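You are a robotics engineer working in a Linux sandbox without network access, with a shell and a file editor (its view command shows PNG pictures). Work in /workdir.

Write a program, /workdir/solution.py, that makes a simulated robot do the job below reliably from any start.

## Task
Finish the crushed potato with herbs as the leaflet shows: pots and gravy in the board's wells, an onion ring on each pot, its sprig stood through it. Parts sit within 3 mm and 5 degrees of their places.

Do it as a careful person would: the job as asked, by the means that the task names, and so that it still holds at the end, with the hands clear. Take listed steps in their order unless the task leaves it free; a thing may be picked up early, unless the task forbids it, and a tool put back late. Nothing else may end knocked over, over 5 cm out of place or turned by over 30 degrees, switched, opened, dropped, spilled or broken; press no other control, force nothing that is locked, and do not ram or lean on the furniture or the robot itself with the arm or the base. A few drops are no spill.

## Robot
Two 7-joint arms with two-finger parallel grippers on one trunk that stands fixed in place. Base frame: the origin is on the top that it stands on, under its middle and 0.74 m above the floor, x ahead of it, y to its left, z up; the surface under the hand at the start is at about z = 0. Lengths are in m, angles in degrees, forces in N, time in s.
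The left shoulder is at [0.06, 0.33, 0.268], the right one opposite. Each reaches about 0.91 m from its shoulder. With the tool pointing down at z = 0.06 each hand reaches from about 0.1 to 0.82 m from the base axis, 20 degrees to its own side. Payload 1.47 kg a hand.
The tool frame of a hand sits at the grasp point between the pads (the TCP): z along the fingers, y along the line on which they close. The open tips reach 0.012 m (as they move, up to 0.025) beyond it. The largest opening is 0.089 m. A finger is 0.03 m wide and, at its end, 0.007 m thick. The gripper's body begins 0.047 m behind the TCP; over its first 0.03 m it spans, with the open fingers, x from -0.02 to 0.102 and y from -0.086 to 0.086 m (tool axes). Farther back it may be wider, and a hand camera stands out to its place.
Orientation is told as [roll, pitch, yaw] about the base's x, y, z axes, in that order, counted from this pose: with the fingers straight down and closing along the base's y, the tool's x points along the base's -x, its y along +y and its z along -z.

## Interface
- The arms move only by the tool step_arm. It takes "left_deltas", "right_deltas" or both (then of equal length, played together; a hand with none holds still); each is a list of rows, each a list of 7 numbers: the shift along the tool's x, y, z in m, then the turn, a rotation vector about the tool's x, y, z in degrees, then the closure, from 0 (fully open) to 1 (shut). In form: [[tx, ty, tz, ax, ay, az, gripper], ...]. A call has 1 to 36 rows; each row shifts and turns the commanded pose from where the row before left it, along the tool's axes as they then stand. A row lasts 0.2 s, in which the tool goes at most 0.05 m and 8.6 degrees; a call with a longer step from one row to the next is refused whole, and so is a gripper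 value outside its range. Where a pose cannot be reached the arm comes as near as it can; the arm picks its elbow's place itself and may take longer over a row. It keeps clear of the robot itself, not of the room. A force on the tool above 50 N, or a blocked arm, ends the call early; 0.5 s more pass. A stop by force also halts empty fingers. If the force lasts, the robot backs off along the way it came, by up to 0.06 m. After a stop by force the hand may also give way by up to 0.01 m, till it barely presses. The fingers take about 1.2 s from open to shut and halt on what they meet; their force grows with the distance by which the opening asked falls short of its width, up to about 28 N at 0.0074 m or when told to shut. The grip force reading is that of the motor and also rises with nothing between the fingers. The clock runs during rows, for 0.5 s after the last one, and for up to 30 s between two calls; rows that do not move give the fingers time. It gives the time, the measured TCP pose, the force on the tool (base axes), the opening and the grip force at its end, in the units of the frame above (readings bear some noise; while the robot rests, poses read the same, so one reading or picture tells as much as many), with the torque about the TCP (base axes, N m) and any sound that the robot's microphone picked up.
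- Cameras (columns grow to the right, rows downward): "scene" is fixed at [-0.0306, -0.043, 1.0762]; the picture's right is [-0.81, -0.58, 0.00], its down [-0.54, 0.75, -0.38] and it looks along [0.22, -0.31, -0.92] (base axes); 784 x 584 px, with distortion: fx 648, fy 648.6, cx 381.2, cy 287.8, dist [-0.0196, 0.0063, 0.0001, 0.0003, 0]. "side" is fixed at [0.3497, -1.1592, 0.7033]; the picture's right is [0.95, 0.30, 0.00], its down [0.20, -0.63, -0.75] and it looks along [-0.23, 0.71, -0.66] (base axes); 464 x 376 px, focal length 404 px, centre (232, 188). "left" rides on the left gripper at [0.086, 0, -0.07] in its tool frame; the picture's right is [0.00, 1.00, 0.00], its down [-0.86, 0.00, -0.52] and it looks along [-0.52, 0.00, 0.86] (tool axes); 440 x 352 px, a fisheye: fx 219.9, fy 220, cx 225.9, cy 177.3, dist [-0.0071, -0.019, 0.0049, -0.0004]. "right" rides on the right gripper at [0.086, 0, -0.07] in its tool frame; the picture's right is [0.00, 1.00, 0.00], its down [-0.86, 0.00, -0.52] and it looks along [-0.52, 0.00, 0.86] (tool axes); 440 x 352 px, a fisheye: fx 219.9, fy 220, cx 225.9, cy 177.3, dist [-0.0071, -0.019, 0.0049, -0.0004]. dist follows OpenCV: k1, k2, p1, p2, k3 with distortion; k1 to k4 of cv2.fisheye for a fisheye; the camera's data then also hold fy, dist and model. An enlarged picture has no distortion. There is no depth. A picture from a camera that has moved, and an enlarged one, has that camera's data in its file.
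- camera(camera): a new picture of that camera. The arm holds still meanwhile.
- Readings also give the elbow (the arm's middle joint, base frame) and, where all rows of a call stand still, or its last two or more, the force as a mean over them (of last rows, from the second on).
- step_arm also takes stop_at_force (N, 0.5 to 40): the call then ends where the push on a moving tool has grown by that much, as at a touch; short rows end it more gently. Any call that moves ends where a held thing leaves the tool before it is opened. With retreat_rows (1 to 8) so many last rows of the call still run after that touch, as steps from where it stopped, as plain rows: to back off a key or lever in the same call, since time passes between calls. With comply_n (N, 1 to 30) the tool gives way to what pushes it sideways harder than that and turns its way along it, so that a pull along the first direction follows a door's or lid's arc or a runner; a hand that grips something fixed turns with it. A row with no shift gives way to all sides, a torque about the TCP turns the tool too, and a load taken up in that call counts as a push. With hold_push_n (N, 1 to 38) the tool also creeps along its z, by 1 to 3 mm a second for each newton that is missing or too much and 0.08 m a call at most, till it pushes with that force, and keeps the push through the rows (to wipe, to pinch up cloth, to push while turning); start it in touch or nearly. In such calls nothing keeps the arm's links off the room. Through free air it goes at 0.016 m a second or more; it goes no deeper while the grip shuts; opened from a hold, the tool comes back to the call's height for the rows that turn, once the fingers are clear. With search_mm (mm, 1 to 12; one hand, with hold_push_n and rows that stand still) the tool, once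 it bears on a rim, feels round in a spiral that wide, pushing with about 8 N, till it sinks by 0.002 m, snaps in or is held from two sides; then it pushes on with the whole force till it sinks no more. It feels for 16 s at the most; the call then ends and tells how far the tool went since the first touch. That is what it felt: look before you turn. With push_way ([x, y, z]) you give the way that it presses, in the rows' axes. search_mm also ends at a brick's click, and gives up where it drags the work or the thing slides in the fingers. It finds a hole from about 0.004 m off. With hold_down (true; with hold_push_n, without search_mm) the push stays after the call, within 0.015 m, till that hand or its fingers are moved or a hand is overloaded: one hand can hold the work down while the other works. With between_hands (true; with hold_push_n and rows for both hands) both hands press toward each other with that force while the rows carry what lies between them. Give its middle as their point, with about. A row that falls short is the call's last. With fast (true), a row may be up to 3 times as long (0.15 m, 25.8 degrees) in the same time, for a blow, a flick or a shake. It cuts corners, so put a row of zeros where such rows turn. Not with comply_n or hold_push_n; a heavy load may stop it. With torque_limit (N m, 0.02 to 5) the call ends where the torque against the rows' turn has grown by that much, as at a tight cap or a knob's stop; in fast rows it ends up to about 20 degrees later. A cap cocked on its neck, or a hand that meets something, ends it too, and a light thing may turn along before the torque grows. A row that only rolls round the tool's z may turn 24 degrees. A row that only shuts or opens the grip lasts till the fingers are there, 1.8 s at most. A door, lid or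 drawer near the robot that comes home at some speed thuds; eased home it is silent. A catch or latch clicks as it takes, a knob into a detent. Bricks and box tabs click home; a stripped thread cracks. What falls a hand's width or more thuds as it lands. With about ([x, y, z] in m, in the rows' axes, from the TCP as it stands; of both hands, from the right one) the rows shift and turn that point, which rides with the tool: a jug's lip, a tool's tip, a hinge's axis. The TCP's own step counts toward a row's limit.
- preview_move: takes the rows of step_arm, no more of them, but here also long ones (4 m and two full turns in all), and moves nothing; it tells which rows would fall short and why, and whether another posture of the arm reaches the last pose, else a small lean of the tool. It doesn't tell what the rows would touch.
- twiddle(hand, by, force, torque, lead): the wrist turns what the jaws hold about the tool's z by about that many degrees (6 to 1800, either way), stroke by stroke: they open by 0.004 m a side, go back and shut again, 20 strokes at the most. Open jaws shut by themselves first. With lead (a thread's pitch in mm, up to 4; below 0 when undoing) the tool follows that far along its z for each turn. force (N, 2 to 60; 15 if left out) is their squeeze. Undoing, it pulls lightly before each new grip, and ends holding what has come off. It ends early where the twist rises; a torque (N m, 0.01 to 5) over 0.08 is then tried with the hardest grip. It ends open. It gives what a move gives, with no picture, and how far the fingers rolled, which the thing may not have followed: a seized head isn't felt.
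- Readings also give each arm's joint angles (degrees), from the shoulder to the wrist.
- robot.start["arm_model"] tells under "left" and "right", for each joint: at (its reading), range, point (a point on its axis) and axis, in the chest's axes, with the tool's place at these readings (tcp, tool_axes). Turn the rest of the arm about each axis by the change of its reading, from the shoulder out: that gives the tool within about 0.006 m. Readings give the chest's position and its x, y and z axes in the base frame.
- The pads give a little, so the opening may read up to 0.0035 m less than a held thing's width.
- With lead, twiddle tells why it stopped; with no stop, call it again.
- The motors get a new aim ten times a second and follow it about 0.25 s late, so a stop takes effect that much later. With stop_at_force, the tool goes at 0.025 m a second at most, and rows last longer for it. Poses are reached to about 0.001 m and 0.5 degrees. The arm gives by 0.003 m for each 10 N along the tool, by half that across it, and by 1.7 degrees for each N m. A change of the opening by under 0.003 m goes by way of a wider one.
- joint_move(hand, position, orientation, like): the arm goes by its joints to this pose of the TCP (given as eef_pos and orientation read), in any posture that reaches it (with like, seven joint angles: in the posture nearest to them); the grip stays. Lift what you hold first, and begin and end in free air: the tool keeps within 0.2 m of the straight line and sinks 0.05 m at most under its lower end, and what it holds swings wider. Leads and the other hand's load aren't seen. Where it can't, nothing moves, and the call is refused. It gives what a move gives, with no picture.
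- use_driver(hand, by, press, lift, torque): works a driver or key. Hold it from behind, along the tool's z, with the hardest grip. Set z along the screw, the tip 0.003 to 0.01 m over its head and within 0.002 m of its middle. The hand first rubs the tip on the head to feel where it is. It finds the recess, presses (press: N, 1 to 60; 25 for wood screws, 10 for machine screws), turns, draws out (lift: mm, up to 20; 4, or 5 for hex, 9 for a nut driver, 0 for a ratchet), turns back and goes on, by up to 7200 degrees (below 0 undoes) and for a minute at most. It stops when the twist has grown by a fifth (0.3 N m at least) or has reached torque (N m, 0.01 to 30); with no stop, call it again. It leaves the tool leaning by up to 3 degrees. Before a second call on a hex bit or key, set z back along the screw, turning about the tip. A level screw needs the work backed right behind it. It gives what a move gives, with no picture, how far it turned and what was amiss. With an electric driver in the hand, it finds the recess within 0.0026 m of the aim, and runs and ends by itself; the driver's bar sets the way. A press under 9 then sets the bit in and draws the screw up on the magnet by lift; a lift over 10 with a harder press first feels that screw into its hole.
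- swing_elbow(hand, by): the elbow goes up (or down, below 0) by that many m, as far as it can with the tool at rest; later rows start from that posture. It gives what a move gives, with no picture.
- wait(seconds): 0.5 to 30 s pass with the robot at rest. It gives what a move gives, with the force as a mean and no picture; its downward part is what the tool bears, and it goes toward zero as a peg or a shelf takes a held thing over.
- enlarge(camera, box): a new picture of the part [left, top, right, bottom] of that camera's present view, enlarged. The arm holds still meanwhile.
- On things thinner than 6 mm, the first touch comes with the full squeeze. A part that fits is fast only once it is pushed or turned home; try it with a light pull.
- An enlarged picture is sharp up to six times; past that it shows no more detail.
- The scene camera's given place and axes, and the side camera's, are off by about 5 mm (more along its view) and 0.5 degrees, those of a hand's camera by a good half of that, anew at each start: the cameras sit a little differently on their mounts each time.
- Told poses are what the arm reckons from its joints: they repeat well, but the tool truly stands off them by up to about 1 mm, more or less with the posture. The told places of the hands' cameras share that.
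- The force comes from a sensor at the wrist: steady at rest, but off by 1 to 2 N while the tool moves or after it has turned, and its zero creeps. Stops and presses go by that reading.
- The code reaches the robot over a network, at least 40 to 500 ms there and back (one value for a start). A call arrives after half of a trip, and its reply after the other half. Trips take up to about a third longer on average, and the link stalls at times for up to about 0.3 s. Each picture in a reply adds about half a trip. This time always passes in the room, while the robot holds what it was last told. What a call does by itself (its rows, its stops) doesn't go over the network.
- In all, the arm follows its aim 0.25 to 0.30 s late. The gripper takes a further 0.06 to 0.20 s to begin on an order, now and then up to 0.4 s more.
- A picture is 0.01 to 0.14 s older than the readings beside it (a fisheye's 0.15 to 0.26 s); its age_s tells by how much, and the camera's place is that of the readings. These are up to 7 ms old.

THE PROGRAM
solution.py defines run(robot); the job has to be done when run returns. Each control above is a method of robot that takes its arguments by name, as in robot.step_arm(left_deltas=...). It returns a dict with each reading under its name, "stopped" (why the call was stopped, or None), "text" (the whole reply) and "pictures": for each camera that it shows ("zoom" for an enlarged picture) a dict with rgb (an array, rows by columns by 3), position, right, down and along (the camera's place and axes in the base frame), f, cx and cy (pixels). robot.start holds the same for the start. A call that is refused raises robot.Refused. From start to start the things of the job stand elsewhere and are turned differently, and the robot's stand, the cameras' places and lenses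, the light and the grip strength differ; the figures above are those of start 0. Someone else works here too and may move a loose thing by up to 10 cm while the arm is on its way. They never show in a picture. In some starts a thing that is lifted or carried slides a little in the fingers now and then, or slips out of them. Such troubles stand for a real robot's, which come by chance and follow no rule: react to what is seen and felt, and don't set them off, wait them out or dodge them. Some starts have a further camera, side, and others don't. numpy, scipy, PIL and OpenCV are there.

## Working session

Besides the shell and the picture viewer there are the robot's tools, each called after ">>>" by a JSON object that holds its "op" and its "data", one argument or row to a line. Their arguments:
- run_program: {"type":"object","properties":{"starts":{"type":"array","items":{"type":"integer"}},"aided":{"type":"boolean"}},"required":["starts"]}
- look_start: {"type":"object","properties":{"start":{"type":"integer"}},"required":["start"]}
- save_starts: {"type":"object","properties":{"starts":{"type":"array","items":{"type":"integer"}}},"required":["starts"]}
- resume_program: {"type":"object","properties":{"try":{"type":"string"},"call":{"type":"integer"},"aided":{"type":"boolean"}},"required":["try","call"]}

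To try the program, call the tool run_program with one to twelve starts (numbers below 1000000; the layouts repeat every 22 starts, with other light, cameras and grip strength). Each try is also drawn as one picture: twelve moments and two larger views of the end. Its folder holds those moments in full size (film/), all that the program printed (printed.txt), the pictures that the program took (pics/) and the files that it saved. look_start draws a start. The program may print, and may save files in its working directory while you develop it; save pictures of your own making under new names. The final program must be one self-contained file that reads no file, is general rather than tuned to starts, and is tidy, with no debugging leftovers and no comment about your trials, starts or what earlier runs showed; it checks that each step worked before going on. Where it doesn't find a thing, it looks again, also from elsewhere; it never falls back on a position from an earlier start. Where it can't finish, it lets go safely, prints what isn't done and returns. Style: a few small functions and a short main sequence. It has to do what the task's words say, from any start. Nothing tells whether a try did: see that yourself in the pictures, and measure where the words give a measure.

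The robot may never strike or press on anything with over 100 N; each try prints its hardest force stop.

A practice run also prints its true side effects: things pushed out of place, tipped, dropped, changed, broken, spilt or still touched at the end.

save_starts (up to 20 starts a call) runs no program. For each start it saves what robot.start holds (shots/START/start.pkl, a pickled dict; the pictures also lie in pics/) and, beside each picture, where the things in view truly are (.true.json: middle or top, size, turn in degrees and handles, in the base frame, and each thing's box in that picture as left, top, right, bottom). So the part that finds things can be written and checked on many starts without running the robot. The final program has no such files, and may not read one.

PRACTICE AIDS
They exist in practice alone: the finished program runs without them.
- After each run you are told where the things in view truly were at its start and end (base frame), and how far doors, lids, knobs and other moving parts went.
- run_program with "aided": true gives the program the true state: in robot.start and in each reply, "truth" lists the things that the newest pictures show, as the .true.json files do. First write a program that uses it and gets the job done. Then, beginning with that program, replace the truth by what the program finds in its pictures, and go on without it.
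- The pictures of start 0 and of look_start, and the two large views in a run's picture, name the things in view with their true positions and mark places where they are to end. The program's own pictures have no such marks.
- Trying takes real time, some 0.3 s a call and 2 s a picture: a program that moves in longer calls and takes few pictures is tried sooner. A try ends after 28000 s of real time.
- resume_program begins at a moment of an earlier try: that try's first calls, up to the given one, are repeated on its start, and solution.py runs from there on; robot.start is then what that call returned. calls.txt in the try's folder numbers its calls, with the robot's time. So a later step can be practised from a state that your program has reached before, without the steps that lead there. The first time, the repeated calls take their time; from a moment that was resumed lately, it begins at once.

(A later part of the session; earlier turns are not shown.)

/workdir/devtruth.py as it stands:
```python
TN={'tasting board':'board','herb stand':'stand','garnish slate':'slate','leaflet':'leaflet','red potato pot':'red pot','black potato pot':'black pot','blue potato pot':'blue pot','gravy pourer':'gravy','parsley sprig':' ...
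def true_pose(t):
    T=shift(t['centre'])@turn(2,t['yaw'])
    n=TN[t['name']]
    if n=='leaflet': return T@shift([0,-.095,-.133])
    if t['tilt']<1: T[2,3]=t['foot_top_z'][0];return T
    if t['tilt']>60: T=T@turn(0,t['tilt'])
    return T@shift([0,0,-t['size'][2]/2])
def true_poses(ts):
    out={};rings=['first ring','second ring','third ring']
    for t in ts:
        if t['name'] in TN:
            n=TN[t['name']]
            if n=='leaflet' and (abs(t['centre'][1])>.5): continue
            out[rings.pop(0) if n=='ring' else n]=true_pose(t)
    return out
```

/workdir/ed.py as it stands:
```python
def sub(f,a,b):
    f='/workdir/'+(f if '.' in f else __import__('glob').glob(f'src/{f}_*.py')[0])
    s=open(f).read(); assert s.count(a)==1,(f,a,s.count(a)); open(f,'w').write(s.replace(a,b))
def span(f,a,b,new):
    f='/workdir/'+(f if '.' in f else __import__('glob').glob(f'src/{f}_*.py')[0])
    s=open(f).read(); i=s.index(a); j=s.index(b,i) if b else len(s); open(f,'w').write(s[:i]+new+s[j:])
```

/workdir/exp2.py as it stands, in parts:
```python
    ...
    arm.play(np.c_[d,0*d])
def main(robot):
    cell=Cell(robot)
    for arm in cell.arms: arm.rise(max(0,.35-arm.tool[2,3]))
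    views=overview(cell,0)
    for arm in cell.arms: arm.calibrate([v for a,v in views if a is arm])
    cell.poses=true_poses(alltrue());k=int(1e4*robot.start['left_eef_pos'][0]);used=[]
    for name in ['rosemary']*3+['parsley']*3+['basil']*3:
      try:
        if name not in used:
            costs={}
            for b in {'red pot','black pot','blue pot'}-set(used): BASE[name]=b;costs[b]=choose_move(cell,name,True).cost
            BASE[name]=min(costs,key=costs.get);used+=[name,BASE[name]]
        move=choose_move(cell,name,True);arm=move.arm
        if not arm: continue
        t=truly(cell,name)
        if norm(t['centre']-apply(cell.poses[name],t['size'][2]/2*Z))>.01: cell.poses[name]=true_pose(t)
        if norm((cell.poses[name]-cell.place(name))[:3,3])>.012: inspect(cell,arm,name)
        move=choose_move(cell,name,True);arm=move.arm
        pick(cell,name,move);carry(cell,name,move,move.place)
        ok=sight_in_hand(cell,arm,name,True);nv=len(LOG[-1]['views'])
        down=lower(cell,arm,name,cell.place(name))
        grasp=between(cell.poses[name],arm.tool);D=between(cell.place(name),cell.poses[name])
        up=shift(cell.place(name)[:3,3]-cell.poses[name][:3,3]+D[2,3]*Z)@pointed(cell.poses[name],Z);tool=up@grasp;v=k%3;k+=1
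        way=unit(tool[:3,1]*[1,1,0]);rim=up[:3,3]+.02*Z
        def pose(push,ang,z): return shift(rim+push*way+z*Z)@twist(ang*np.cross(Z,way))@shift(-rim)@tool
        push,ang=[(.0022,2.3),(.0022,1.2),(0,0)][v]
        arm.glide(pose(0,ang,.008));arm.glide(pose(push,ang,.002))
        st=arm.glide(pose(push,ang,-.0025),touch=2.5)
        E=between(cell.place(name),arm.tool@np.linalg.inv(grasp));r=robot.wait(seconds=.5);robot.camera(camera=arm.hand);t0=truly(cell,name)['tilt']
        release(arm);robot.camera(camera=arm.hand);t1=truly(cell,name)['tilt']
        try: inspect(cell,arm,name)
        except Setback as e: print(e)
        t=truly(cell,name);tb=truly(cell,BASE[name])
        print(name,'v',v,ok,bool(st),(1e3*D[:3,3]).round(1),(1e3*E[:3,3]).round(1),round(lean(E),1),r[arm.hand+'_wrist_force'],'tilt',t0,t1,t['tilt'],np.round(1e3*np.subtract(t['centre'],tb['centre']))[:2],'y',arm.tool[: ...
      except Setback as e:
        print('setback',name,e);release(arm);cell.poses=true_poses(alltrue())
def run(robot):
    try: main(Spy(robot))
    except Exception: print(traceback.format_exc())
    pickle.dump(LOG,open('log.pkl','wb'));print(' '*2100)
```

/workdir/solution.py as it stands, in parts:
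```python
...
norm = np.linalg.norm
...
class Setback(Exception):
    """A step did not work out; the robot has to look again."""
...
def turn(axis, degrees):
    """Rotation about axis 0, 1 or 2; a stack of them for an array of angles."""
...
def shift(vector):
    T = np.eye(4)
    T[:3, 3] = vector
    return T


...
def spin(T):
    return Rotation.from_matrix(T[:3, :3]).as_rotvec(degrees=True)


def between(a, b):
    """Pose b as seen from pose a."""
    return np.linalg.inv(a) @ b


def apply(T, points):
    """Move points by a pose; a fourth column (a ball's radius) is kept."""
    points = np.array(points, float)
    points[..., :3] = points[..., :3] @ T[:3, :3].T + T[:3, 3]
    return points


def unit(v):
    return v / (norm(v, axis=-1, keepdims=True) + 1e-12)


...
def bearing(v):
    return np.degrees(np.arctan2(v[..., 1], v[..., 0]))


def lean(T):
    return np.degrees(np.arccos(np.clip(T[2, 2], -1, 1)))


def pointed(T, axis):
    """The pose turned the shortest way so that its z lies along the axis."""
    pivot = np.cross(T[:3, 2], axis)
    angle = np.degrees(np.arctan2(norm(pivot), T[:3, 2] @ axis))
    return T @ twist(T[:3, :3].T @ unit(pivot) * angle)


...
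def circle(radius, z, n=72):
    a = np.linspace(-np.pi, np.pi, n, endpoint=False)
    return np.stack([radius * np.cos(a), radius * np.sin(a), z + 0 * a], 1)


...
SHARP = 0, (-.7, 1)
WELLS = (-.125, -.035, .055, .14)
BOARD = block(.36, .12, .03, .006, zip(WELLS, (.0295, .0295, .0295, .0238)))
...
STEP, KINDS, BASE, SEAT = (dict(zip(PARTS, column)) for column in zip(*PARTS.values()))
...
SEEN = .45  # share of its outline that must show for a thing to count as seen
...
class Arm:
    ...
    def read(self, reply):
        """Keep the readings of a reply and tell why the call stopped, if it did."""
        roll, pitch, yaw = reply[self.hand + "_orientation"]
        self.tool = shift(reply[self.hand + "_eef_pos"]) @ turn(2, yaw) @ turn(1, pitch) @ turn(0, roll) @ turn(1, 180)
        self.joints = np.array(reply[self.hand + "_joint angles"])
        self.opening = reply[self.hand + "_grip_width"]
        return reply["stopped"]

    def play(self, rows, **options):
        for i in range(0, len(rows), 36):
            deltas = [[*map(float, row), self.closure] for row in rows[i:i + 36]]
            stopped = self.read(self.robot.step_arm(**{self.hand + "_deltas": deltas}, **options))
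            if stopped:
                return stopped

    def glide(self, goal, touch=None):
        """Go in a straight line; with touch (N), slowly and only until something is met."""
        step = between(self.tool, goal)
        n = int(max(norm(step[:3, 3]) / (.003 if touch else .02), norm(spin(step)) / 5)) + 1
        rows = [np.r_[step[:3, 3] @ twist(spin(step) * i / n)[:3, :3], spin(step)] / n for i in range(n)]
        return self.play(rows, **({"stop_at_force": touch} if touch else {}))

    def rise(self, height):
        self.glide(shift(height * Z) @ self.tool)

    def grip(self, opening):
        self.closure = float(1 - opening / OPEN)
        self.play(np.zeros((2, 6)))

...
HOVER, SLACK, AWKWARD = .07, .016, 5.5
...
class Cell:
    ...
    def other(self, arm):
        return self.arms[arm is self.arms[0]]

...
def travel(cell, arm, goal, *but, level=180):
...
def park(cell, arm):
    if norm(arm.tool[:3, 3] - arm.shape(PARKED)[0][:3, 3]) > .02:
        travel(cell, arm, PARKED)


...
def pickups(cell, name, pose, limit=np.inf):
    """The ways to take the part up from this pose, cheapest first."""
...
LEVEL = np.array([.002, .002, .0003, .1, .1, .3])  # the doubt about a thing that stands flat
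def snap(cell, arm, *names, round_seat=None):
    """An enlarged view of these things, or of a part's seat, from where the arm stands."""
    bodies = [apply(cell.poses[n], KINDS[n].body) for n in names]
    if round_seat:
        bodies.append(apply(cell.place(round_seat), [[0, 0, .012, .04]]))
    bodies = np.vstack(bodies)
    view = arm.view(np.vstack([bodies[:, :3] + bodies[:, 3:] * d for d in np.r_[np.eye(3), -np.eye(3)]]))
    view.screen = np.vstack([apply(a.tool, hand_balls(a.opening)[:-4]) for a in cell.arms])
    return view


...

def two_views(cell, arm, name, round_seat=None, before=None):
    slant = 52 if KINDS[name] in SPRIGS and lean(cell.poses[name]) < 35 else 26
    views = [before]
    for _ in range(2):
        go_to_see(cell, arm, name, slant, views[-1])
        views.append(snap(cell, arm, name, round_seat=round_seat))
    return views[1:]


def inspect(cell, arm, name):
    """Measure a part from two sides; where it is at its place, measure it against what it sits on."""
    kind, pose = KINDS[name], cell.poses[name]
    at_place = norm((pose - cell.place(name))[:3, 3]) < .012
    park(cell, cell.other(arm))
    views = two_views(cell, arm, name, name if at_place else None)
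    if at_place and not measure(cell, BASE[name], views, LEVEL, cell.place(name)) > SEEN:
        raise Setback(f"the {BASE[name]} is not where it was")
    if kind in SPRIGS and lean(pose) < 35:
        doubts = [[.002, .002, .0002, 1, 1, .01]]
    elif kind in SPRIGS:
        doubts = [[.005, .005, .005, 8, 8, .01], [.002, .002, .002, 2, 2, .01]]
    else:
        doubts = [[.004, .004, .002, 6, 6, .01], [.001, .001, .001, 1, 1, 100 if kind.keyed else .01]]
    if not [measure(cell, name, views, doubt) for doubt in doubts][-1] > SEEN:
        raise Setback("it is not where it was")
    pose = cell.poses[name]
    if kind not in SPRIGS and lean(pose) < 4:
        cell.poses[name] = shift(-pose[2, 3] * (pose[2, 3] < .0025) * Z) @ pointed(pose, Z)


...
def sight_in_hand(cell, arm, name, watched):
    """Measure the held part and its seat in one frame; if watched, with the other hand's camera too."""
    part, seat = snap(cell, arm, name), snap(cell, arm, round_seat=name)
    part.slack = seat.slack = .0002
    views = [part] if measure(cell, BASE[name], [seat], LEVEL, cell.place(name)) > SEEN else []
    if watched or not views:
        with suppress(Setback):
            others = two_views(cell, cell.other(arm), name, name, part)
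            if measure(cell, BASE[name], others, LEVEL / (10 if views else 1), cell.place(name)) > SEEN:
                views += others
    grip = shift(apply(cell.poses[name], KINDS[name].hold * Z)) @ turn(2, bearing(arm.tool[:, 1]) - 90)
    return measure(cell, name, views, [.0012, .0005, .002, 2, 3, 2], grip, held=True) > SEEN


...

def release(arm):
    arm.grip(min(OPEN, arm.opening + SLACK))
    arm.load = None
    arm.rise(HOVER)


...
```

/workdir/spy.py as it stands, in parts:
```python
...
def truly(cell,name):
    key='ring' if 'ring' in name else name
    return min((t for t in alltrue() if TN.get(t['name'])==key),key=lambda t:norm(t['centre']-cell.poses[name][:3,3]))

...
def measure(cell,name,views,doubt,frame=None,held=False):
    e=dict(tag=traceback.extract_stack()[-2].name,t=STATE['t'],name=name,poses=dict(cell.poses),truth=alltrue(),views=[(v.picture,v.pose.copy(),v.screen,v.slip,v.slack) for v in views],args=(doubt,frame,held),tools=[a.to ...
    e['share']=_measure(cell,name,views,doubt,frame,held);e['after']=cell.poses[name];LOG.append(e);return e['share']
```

View /workdir/v/a.png

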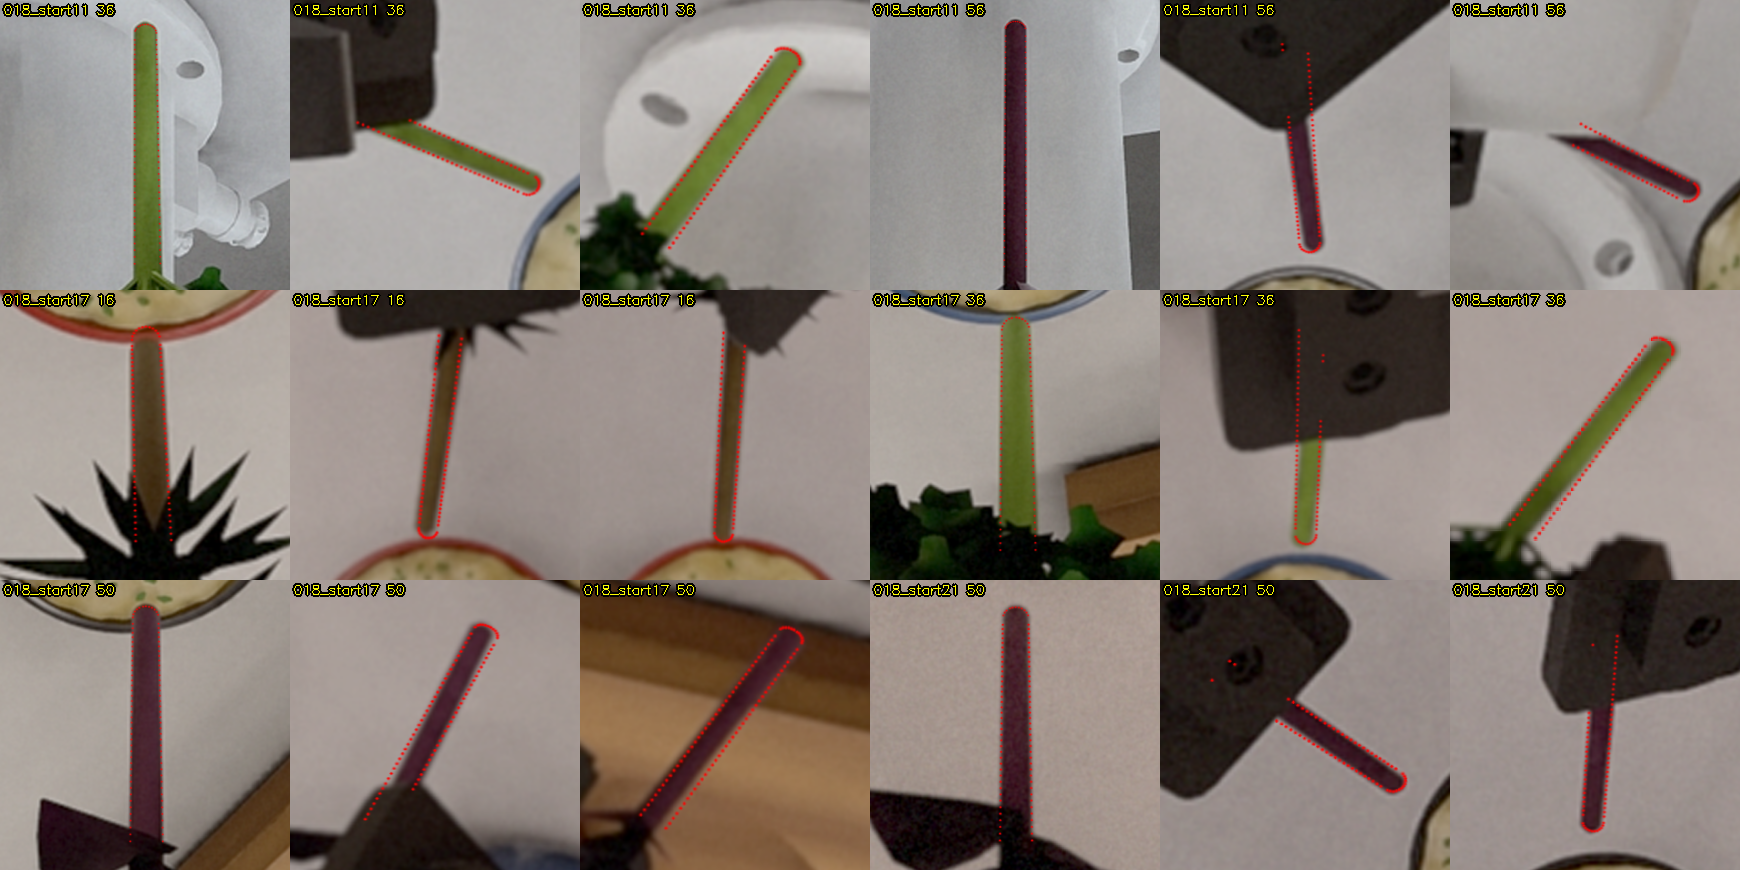

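```bash
cd /workdir && python - <<'E'
from ed import *
sub('h',"        doubts = [[.002, .002, .0002, 1, 1, .01]]\n","        doubts = [[.003, .003, .0002, 1, 1, .01]]\n")
sub('h',"""    if kind in SPRIGS and lean(pose) < 35:
""","""    if at_place and kind in SPRIGS:
        return gauge_stem(cell, name, views)
    if kind in SPRIGS and lean(pose) < 35:
""")
sub('h','def inspect(','''def gauge_stem(cell, name, views):
    """A planted stem lies against the mouth of its hole, so its offset above the ring tells its lean."""
    place = cell.poses[name] = cell.place(name)
    if not [measure(cell, name, views, [.0004, .0004, .0002, tip, tip, .01], place @ shift(BORE / 2 * Z))
            for tip in (4, 1.5)][-1] > SEEN:
        raise Setback("it does not stand in its pot")
    offset = apply(between(place, cell.poses[name]), .036 * Z) * [1, 1, 0]
    mouth = unit(offset) * min(PLAY, norm(offset))
    axis = unit(offset - mouth + (.036 - BORE) * Z)
    cell.poses[name] = place @ pointed(shift(mouth + BORE * Z), axis) @ shift(-BORE * Z)


def inspect(''')
sub('c','WELLS = (','BORE, PLAY = .02, .0012  # depth of the hole in the potato, and the room round a stem in it\nWELLS = (')
sub('h','slant = 52 if','slant = 60 if')
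sub('h',"""def two_views(cell, arm, name, round_seat=None, before=None):""","""def two_views(cell, arm, name, *shown, round_seat=None, before=None):""")
sub('h',"snap(cell, arm, name, round_seat=round_seat))","snap(cell, arm, *shown, round_seat=round_seat))")
sub('h',"two_views(cell, arm, name, name if at_place else None)","two_views(cell, arm, name, round_seat=name) if at_place and kind in SPRIGS else two_views(cell, arm, name, name, round_seat=at_place and name)")
sub('h',"two_views(cell, cell.other(arm), name, name, part)","two_views(cell, cell.other(arm), name, name, round_seat=name, before=part)")
sub('h',"[[0, 0, .012, .04]]","[[0, 0, .02, .034]]")
sub('i','def release(','''def straighten(cell, name, way=None, angle=2):
    """Ease a sprig that leans across its hole over to the other side, where it rests nearly upright."""
    kind = KINDS[name]
    way = -unit(cell.poses[name][:3, 2] * [1, 1, 0]) if way is None else way
    upright = shift(cell.place(name)[:3, 3] + .006 * Z) @ turn(2, bearing(way))
    move = next(move for move in pickups(cell, name, upright) if abs(move.grasp[0, 1]) > .99)
    arm = move.arm
    if move.cost == np.inf:
        raise Setback("no room for the hand")
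    park(cell, cell.other(arm))
    arm.grip(kind.width + SLACK)
    travel(cell, arm, move.pick)
    view = snap(cell, arm, round_seat=name)
    view.slack = .0002
    measure(cell, BASE[name], [view], LEVEL, cell.place(name))
    tool = shift(cell.place(name)[:3, 3] + .006 * Z) @ turn(2, bearing(way)) @ move.grasp
    arm.glide(shift(.85 * HOVER * Z - .006 * way) @ tool)
    arm.glide(shift(-.006 * way) @ tool, touch=3.5)
    stroke = (arm.opening - kind.width) / 2 + PLAY + np.radians(angle) * (kind.hold - .006 - BORE)
    step = between(arm.tool, shift(stroke * way) @ tool)
    arm.play(np.tile(np.r_[step[:3, 3], spin(step)] / 36, (36, 1)))
    STATE['miss'] = 1e3 * ((arm.tool - tool)[:3, 3] @ way - stroke), round(180 - lean(tool))
    arm.glide(shift(.003 * way) @ tool)
    arm.rise(HOVER)


def release(''')
s=open('exp2.py').read()
s=s[s.index('def main'):]
i=s.index("        grasp=between");j=s.index("      except Setback")
s=s[:i]+'''        release(arm)
        def look():
            try: inspect(cell,arm,name)
            except Setback as e: print(e)
            t=truly(cell,name);tb=truly(cell,BASE[name])
            return t['tilt'],np.round(1e3*np.subtract(t['centre'],tb['centre']))[:2],round(lean(cell.poses[name]),1),round(bearing(cell.poses[name][:,2]))
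        a=look()
        for j in range(6):
            if a[0]<5: straighten(cell,name,circle(1,0,7)[k%7],7);a=look()
            ang=[1.2,2,2.8][k%3];k+=1
            straighten(cell,name,None,ang);b=look()
            print(name,ang,np.round(STATE['miss'],1),*a,'->',*b);a=b
'''+s[j:]
s=s.replace("['rosemary']*3+['parsley']*3+['basil']*3","['rosemary','parsley','basil']").replace("range(6)","range(4)").replace("' '*2100","' '*3000")
open('exp2.py','w').write(s)
E
cat src/*.py devtruth.py spy.py exp2.py > solution.py; python -c "import solution"
```

```text
Traceback (most recent call last):
  File "<string>", line 1, in <module>
    import solution
  File "/workdir/solution.py", line 1086
    t=truly(cell,name);tb=truly(cell,BASE[name])
IndentationError: unexpected indent
```

>>> {"op": "run_program", "data": {
  "starts": [17,21,3,11],
  "aided": true
}}

```text
start 17: the program crashed; ended at 0 s after 0 calls; force stops 0; side effects: none; picture: runs/019_start17/film.png
truly, at the start (base frame, m): tasting board middle [0.215, 0.038, 0.015], turned -88.0 degrees; red potato pot middle [0.42, 0.361, 0.023], turned 16.0 degrees; onion ring middle [0.408, -0.336, 0.006], turned 130.0 degrees; parsley sprig middle [0.274, -0.479, 0.017], turned 13.0 degrees; black potato pot middle [0.359, 0.018, 0.023], turned 68.0 degrees; onion ring middle [0.207, -0.458, 0.006], turned -76.0 degrees; purple basil sprig middle [0.208, -0.216, 0.022], turned -140.0 degrees; blue potato pot middle [0.362, 0.208, 0.023], turned -152.0 degrees; onion ring middle [0.069, -0.195, 0.006], turned -12.0 degrees; rosemary sprig middle [0.307, -0.215, 0.058], turned -94.0 degrees; gravy pourer middle [0.17, 0.311, 0.03], turned 113.0 degrees; herb stand middle [0.302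, -0.272, 0.014], turned -94.0 degrees; leaflet middle [0.533, -0.027, 0.133], turned -94.0 degrees; garnish slate middle [0.204, -0.281, 0.003], turned -86.0 degrees
truly, at the end (base frame, m): tasting board middle [0.215, 0.038, 0.015], turned -88.0 degrees; red potato pot middle [0.42, 0.361, 0.023], turned 16.0 degrees; onion ring middle [0.408, -0.336, 0.006], turned 130.0 degrees; parsley sprig middle [0.274, -0.479, 0.017], turned 13.0 degrees; black potato pot middle [0.359, 0.018, 0.023], turned 68.0 degrees; onion ring middle [0.207, -0.458, 0.006], turned -76.0 degrees; purple basil sprig middle [0.208, -0.216, 0.022], turned -140.0 degrees; blue potato pot middle [0.362, 0.208, 0.023], turned -152.0 degrees; onion ring middle [0.069, -0.195, 0.006], turned -12.0 degrees; rosemary sprig middle [0.307, -0.215, 0.058], turned -94.0 degrees; gravy pourer middle [0.17, 0.311, 0.03], turned 113.0 degrees; herb stand middle [0.302, -0.272, 0.014], turned -94.0 degrees; leaflet middle [0.533, -0.027, 0.133], turned -94.0 degrees; garnish slate middle [0.204, -0.281, 0.003], turned -86.0 degrees
Traceback (most recent call last):
  File "solution.py", line 1086
    t=truly(cell,name);tb=truly(cell,BASE[name])
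IndentationError: unexpected indent

start 21: the program crashed; ended at 0 s after 0 calls; force stops 0; side effects: none; picture: runs/019_start21/film.png
truly, at the start (base frame, m): tasting board middle [0.305, 0.208, 0.015], turned 87.0 degrees; red potato pot middle [0.177, 0.46, 0.023], turned 110.0 degrees; onion ring middle [0.156, 0.204, 0.006], turned -60.0 degrees; parsley sprig middle [0.09, 0.094, 0.017], turned -125.0 degrees; black potato pot middle [0.147, 0.58, 0.023], turned -36.0 degrees; onion ring middle [0.14, -0.133, 0.01], turned 23.0 degrees; purple basil sprig middle [0.426, 0.153, 0.016], turned -4.0 degrees; blue potato pot middle [0.442, 0.553, 0.023], turned 4.0 degrees; onion ring middle [0.241, -0.302, 0.006], turned -129.0 degrees; rosemary sprig middle [0.347, -0.027, 0.058], turned -82.0 degrees; gravy pourer middle [0.348, 0.47, 0.03], turned 102.0 degrees; herb stand middle [0.354, -0.084, 0.014], turned -82.0 degrees; leaflet middle [0.599, 0.175, 0.133], turned -97.0 degrees; garnish slate middle [0.192, -0.135, 0.003], turned -68.0 degrees
truly, at the end (base frame, m): tasting board middle [0.305, 0.208, 0.015], turned 87.0 degrees; red potato pot middle [0.177, 0.46, 0.023], turned 110.0 degrees; onion ring middle [0.156, 0.204, 0.006], turned -60.0 degrees; parsley sprig middle [0.09, 0.094, 0.017], turned -125.0 degrees; black potato pot middle [0.147, 0.58, 0.023], turned -36.0 degrees; onion ring middle [0.14, -0.133, 0.01], turned 23.0 degrees; purple basil sprig middle [0.426, 0.153, 0.016], turned -4.0 degrees; blue potato pot middle [0.442, 0.553, 0.023], turned 4.0 degrees; onion ring middle [0.241, -0.302, 0.006], turned -129.0 degrees; rosemary sprig middle [0.347, -0.027, 0.058], turned -82.0 degrees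; gravy pourer middle [0.348, 0.47, 0.03], turned 102.0 degrees; herb stand middle [0.354, -0.084, 0.014], turned -82.0 degrees; leaflet middle [0.599, 0.175, 0.133], turned -97.0 degrees; garnish slate middle [0.192, -0.135, 0.003], turned -68.0 degrees
Traceback (most recent call last):
  File "solution.py", line 1086
    t=truly(cell,name);tb=truly(cell,BASE[name])
IndentationError: unexpected indent

start 3: the program crashed; ended at 0 s after 0 calls; force stops 0; side effects: none; picture: runs/019_start3/film.png
truly, at the start (base frame, m): tasting board middle [0.257, 0.05, 0.015], turned -88.0 degrees; red potato pot middle [0.21, 0.385, 0.023], turned 19.0 degrees; onion ring middle [0.168, -0.311, 0.011], turned -63.0 degrees; parsley sprig middle [0.461, -0.103, 0.017], turned -176.0 degrees; black potato pot middle [0.403, 0.166, 0.023], turned -97.0 degrees; onion ring middle [0.389, -0.033, 0.006], turned 86.0 degrees; purple basil sprig middle [0.116, -0.183, 0.016], turned -149.0 degrees; blue potato pot middle [0.408, 0.041, 0.023], turned 63.0 degrees; onion ring middle [0.451, -0.404, 0.006], turned 166.0 degrees; rosemary sprig middle [0.358, -0.193, 0.058], turned -90.0 degrees; gravy pourer middle [0.302, 0.368, 0.03], turned -47.0 degrees; leaflet middle [0.577, 0.17, 0.133], turned -88.0 degrees; herb stand middle [0.357, -0.25, 0.014], turned -90.0 degrees; garnish slate middle [0.225, -0.258, 0.003], turned -105.0 degrees
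truly, at the end (base frame, m): tasting board middle [0.257, 0.05, 0.015], turned -88.0 degrees; red potato pot middle [0.21, 0.385, 0.023], turned 19.0 degrees; onion ring middle [0.168, -0.311, 0.011], turned -63.0 degrees; parsley sprig middle [0.461, -0.103, 0.017], turned -176.0 degrees; black potato pot middle [0.403, 0.166, 0.023], turned -97.0 degrees; onion ring middle [0.389, -0.033, 0.006], turned 86.0 degrees; purple basil sprig middle [0.116, -0.183, 0.016], turned -149.0 degrees; blue potato pot middle [0.408, 0.041, 0.023], turned 63.0 degrees; onion ring middle [0.451, -0.404, 0.006], turned 166.0 degrees; rosemary sprig middle [0.358, -0.193, 0.058], turned -90.0 degrees; gravy pourer middle [0.302, 0.368, 0.03], turned -47.0 degrees; leaflet middle [0.577, 0.17, 0.133], turned -88.0 degrees; herb stand middle [0.357, -0.25, 0.014], turned -90.0 degrees; garnish slate middle [0.225, -0.258, 0.003], turned -105.0 degrees
Traceback (most recent call last):
  File "solution.py", line 1086
    t=truly(cell,name);tb=truly(cell,BASE[name])
IndentationError: unexpected indent

start 11: the program crashed; ended at 0 s after 0 calls; force stops 0; side effects: none; picture: runs/019_start11/film.png
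truly, at the start (base frame, m): tasting board middle [0.282, 0.17, 0.015], turned -90.0 degrees; red potato pot middle [0.295, 0.421, 0.023], turned -40.0 degrees; onion ring middle [0.395, -0.331, 0.006], turned 61.0 degrees; parsley sprig middle [0.407, 0.031, 0.017], turned 151.0 degrees; black potato pot middle [0.165, 0.286, 0.023], turned -1.0 degrees; onion ring middle [0.108, -0.113, 0.006], turned -170.0 degrees; purple basil sprig middle [0.504, -0.132, 0.016], turned 24.0 degrees; blue potato pot middle [0.111, 0.204, 0.023], turned 57.0 degrees; onion ring middle [0.245, -0.185, 0.012], turned 91.0 degrees; rosemary sprig middle [0.36, -0.12, 0.058], turned -98.0 degrees; gravy pourer middle [0.401, 0.3, 0.03], turned 99.0 degrees; leaflet middle [0.591, 0.227, 0.133], turned -80.0 degrees; herb stand middle [0.352, -0.176, 0.014], turned -97.0 degrees
truly, at the end (base frame, m): tasting board middle [0.282, 0.17, 0.015], turned -90.0 degrees; red potato pot middle [0.295, 0.421, 0.023], turned -40.0 degrees; onion ring middle [0.395, -0.331, 0.006], turned 61.0 degrees; parsley sprig middle [0.407, 0.031, 0.017], turned 151.0 degrees; black potato pot middle [0.165, 0.286, 0.023], turned -1.0 degrees; onion ring middle [0.108, -0.113, 0.006], turned -170.0 degrees; purple basil sprig middle [0.504, -0.132, 0.016], turned 24.0 degrees; blue potato pot middle [0.111, 0.204, 0.023], turned 57.0 degrees; onion ring middle [0.245, -0.185, 0.012], turned 91.0 degrees; rosemary sprig middle [0.36, -0.12, 0.058], turned -98.0 degrees; gravy pourer middle [0.401, 0.3, 0.03], turned 99.0 degrees; leaflet middle [0.591, 0.227, 0.133], turned -80.0 degrees; herb stand middle [0.352, -0.176, 0.014], turned -97.0 degrees
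Traceback (most recent call last):
  File "solution.py", line 1086
    t=truly(cell,name);tb=truly(cell,BASE[name])
IndentationError: unexpected indent
```

```bash
cd /workdir; cat runs/019_*/printed.txt | sed 's/  */ /g' | cut -c1-200 | sort -k2,2 -k1,1
```

```text
 t=truly(cell,name);tb=truly(cell,BASE[name])
 t=truly(cell,name);tb=truly(cell,BASE[name])
 t=truly(cell,name);tb=truly(cell,BASE[name])
 t=truly(cell,name);tb=truly(cell,BASE[name])
 ~~~~~~~~~~~~~~^^^^^^^^^^^^^^^
 ~~~~~~~~~~~~~~^^^^^^^^^^^^^^^
 ~~~~~~~~~~~~~~^^^^^^^^^^^^^^^
 ~~~~~~~~~~~~~~^^^^^^^^^^^^^^^
 File "<frozen runpy>", line 203, in _run_module_as_main
 File "<frozen runpy>", line 203, in _run_module_as_main
 File "<frozen runpy>", line 203, in _run_module_as_main
 File "<frozen runpy>", line 203, in _run_module_as_main
 File "<frozen runpy>", line 266, in _get_code_from_file
 File "<frozen runpy>", line 266, in _get_code_from_file
 File "<frozen runpy>", line 266, in _get_code_from_file
 File "<frozen runpy>", line 266, in _get_code_from_file
 File "<frozen runpy>", line 293, in run_path
 File "<frozen runpy>", line 293, in run_path
 File "<frozen runpy>", line 293, in run_path
 File "<frozen runpy>", line 293, in run_path
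 File "<frozen runpy>", line 88, in _run_code
 File "<frozen runpy>", line 88, in _run_code
 File "<frozen runpy>", line 88, in _run_code
 File "<frozen runpy>", line 88, in _run_code
 File "solution.py", line 1086
 File "solution.py", line 1086
 File "solution.py", line 1086
 File "solution.py", line 1086
Traceback (most recent call last):
Traceback (most recent call last):
Traceback (most recent call last):
Traceback (most recent call last):
IndentationError: unexpected indent
IndentationError: unexpected indent
IndentationError: unexpected indent
IndentationError: unexpected indent
```

```bash
cd /workdir && cat exp2.py && cat spy.py && cat devtruth.py && wc -l src/*.py
```

```text
def main(robot):
    cell=Cell(robot)
    for arm in cell.arms: arm.rise(max(0,.35-arm.tool[2,3]))
    views=overview(cell,0)
    for arm in cell.arms: arm.calibrate([v for a,v in views if a is arm])
    cell.poses=true_poses(alltrue());k=int(1e4*robot.start['left_eef_pos'][0]);used=[]
    for name in ['rosemary','parsley','basil']:
      try:
        if name not in used:
            costs={}
            for b in {'red pot','black pot','blue pot'}-set(used): BASE[name]=b;costs[b]=choose_move(cell,name,True).cost
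            BASE[name]=min(costs,key=costs.get);used+=[name,BASE[name]]
        move=choose_move(cell,name,True);arm=move.arm
        if not arm: continue
        t=truly(cell,name)
        if norm(t['centre']-apply(cell.poses[name],t['size'][2]/2*Z))>.01: cell.poses[name]=true_pose(t)
        if norm((cell.poses[name]-cell.place(name))[:3,3])>.012: inspect(cell,arm,name)
        move=choose_move(cell,name,True);arm=move.arm
        pick(cell,name,move);carry(cell,name,move,move.place)
        ok=sight_in_hand(cell,arm,name,True);nv=len(LOG[-1]['views'])
        down=lower(cell,arm,name,cell.place(name))
        release(arm)
        def look():
            try: inspect(cell,arm,name)
            except Setback as e: print(e)
            t=truly(cell,name);tb=truly(cell,BASE[name])
            return t['tilt'],np.round(1e3*np.subtract(t['centre'],tb['centre']))[:2],round(lean(cell.poses[name]),1),round(bearing(cell.poses[name][:,2]))
        a=look()
        for j in range(4):
            if a[0]<5: straighten(cell,name,circle(1,0,7)[k%7],7);a=look()
            ang=[1.2,2,2.8][k%3];k+=1
            straighten(cell,name,None,ang);b=look()
            print(name,ang,np.round(STATE['miss'],1),*a,'->',*b);a=b
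      except Setback as e: print(e)
        t=truly(cell,name);tb=truly(cell,BASE[name])
        print(name,'v',v,ok,bool(st),(1e3*D[:3,3]).round(1),(1e3*E[:3,3]).round(1),round(lean(E),1),r[arm.hand+'_wrist_force'],'tilt',t0,t1,t['tilt'],np.round(1e3*np.subtract(t['centre'],tb['centre']))[:2],'y',arm.tool[:2,1].round(1),'seen',round(1e3*norm((apply(cell.poses[name],.04*Z)-cell.place(name)[:3,3])[:2]),1))
      except Setback as e:
        print('setback',name,e);release(arm);cell.poses=true_poses(alltrue())
def run(robot):
    try: main(Spy(robot))
    except Exception: print(traceback.format_exc())
    pickle.dump(LOG,open('log.pkl','wb'));print(' '*3000)
import pickle,traceback
np.set_printoptions(precision=4,suppress=True,linewidth=200)
LOG=[];TRUE={};STATE={}
class Spy:
    def __init__(s,r): s.r=r;s.start=r.start;s.Refused=r.Refused;s.note(r.start)
    def note(s,r):
        if 'clock' in r: STATE['t']=r['clock']
        for n in {t['name'] for t in r.get('truth',[])}:
            new=[t for t in r['truth'] if t['name']==n]
            if n=='onion ring' and len(new)<3: new+= sorted(TRUE.get(n,[]),key=lambda o:-min(norm(np.subtract(o['centre'],t['centre'])) for t in new))[:3-len(new)]
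            TRUE[n]=new
    def __getattr__(s,k):
        def f(**kw):
            try: r=getattr(s.r,k)(**kw)
            except s.Refused as e: print('REFUSED',k,e,{a:np.round(b,3) if a!='hand' and a!='camera' else b for a,b in kw.items()}); raise
            s.note(r)
            if k=='joint_move':
                d=np.array(r[kw['hand']+'_joint angles'])-kw['like'];d=abs(np.r_[d[0]+d[2],d[1],d[3:]] if abs(kw['like'][1])<6 else d).max()
                if d>15: print('  posture differs',np.round(kw['like']),np.round(r[kw['hand']+'_joint angles']))
            if r['stopped'] and 'as was asked' not in r['stopped']: print('  STOP',r['clock'],r['stopped'])
            for a in r:
                if 'sound' in a or 'heard' in a: print('  SOUND',r['clock'],r[a])
            return r
        return f
def alltrue(): return [t for v in TRUE.values() for t in v]
def truly(cell,name):
    key='ring' if 'ring' in name else name
    return min((t for t in alltrue() if TN.get(t['name'])==key),key=lambda t:norm(t['centre']-cell.poses[name][:3,3]))

_view=Arm.view
def _v(self,points=None):
    v=_view(self,points);v.picture['hand']=self.hand;v.picture['tool']=self.tool;v.picture['opening']=self.opening;return v
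Arm.view=_v
_measure=measure
def measure(cell,name,views,doubt,frame=None,held=False):
    e=dict(tag=traceback.extract_stack()[-2].name,t=STATE['t'],name=name,poses=dict(cell.poses),truth=alltrue(),views=[(v.picture,v.pose.copy(),v.screen,v.slip,v.slack) for v in views],args=(doubt,frame,held),tools=[a.tool for a in cell.arms])
    e['share']=_measure(cell,name,views,doubt,frame,held);e['after']=cell.poses[name];LOG.append(e);return e['share']
TN={'tasting board':'board','herb stand':'stand','garnish slate':'slate','leaflet':'leaflet','red potato pot':'red pot','black potato pot':'black pot','blue potato pot':'blue pot','gravy pourer':'gravy','parsley sprig':'parsley','purple basil sprig':'basil','rosemary sprig':'rosemary','onion ring':'ring'}
def true_pose(t):
    T=shift(t['centre'])@turn(2,t['yaw'])
    n=TN[t['name']]
    if n=='leaflet': return T@shift([0,-.095,-.133])
    if t['tilt']<1: T[2,3]=t['foot_top_z'][0];return T
    if t['tilt']>60: T=T@turn(0,t['tilt'])
    return T@shift([0,0,-t['size'][2]/2])
def true_poses(ts):
    out={};rings=['first ring','second ring','third ring']
    for t in ts:
        if t['name'] in TN:
            n=TN[t['name']]
            if n=='leaflet' and (abs(t['centre'][1])>.5): continue
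            out[rings.pop(0) if n=='ring' else n]=true_pose(t)
    return out
  103 src/a_geom.py
   83 src/b_kin.py
   98 src/c_things.py
   41 src/d_view.py
  102 src/e_fit.py
   76 src/f_arm.py
  258 src/g_plan.py
  122 src/h_look.py
  115 src/i_job.py
  998 total
```

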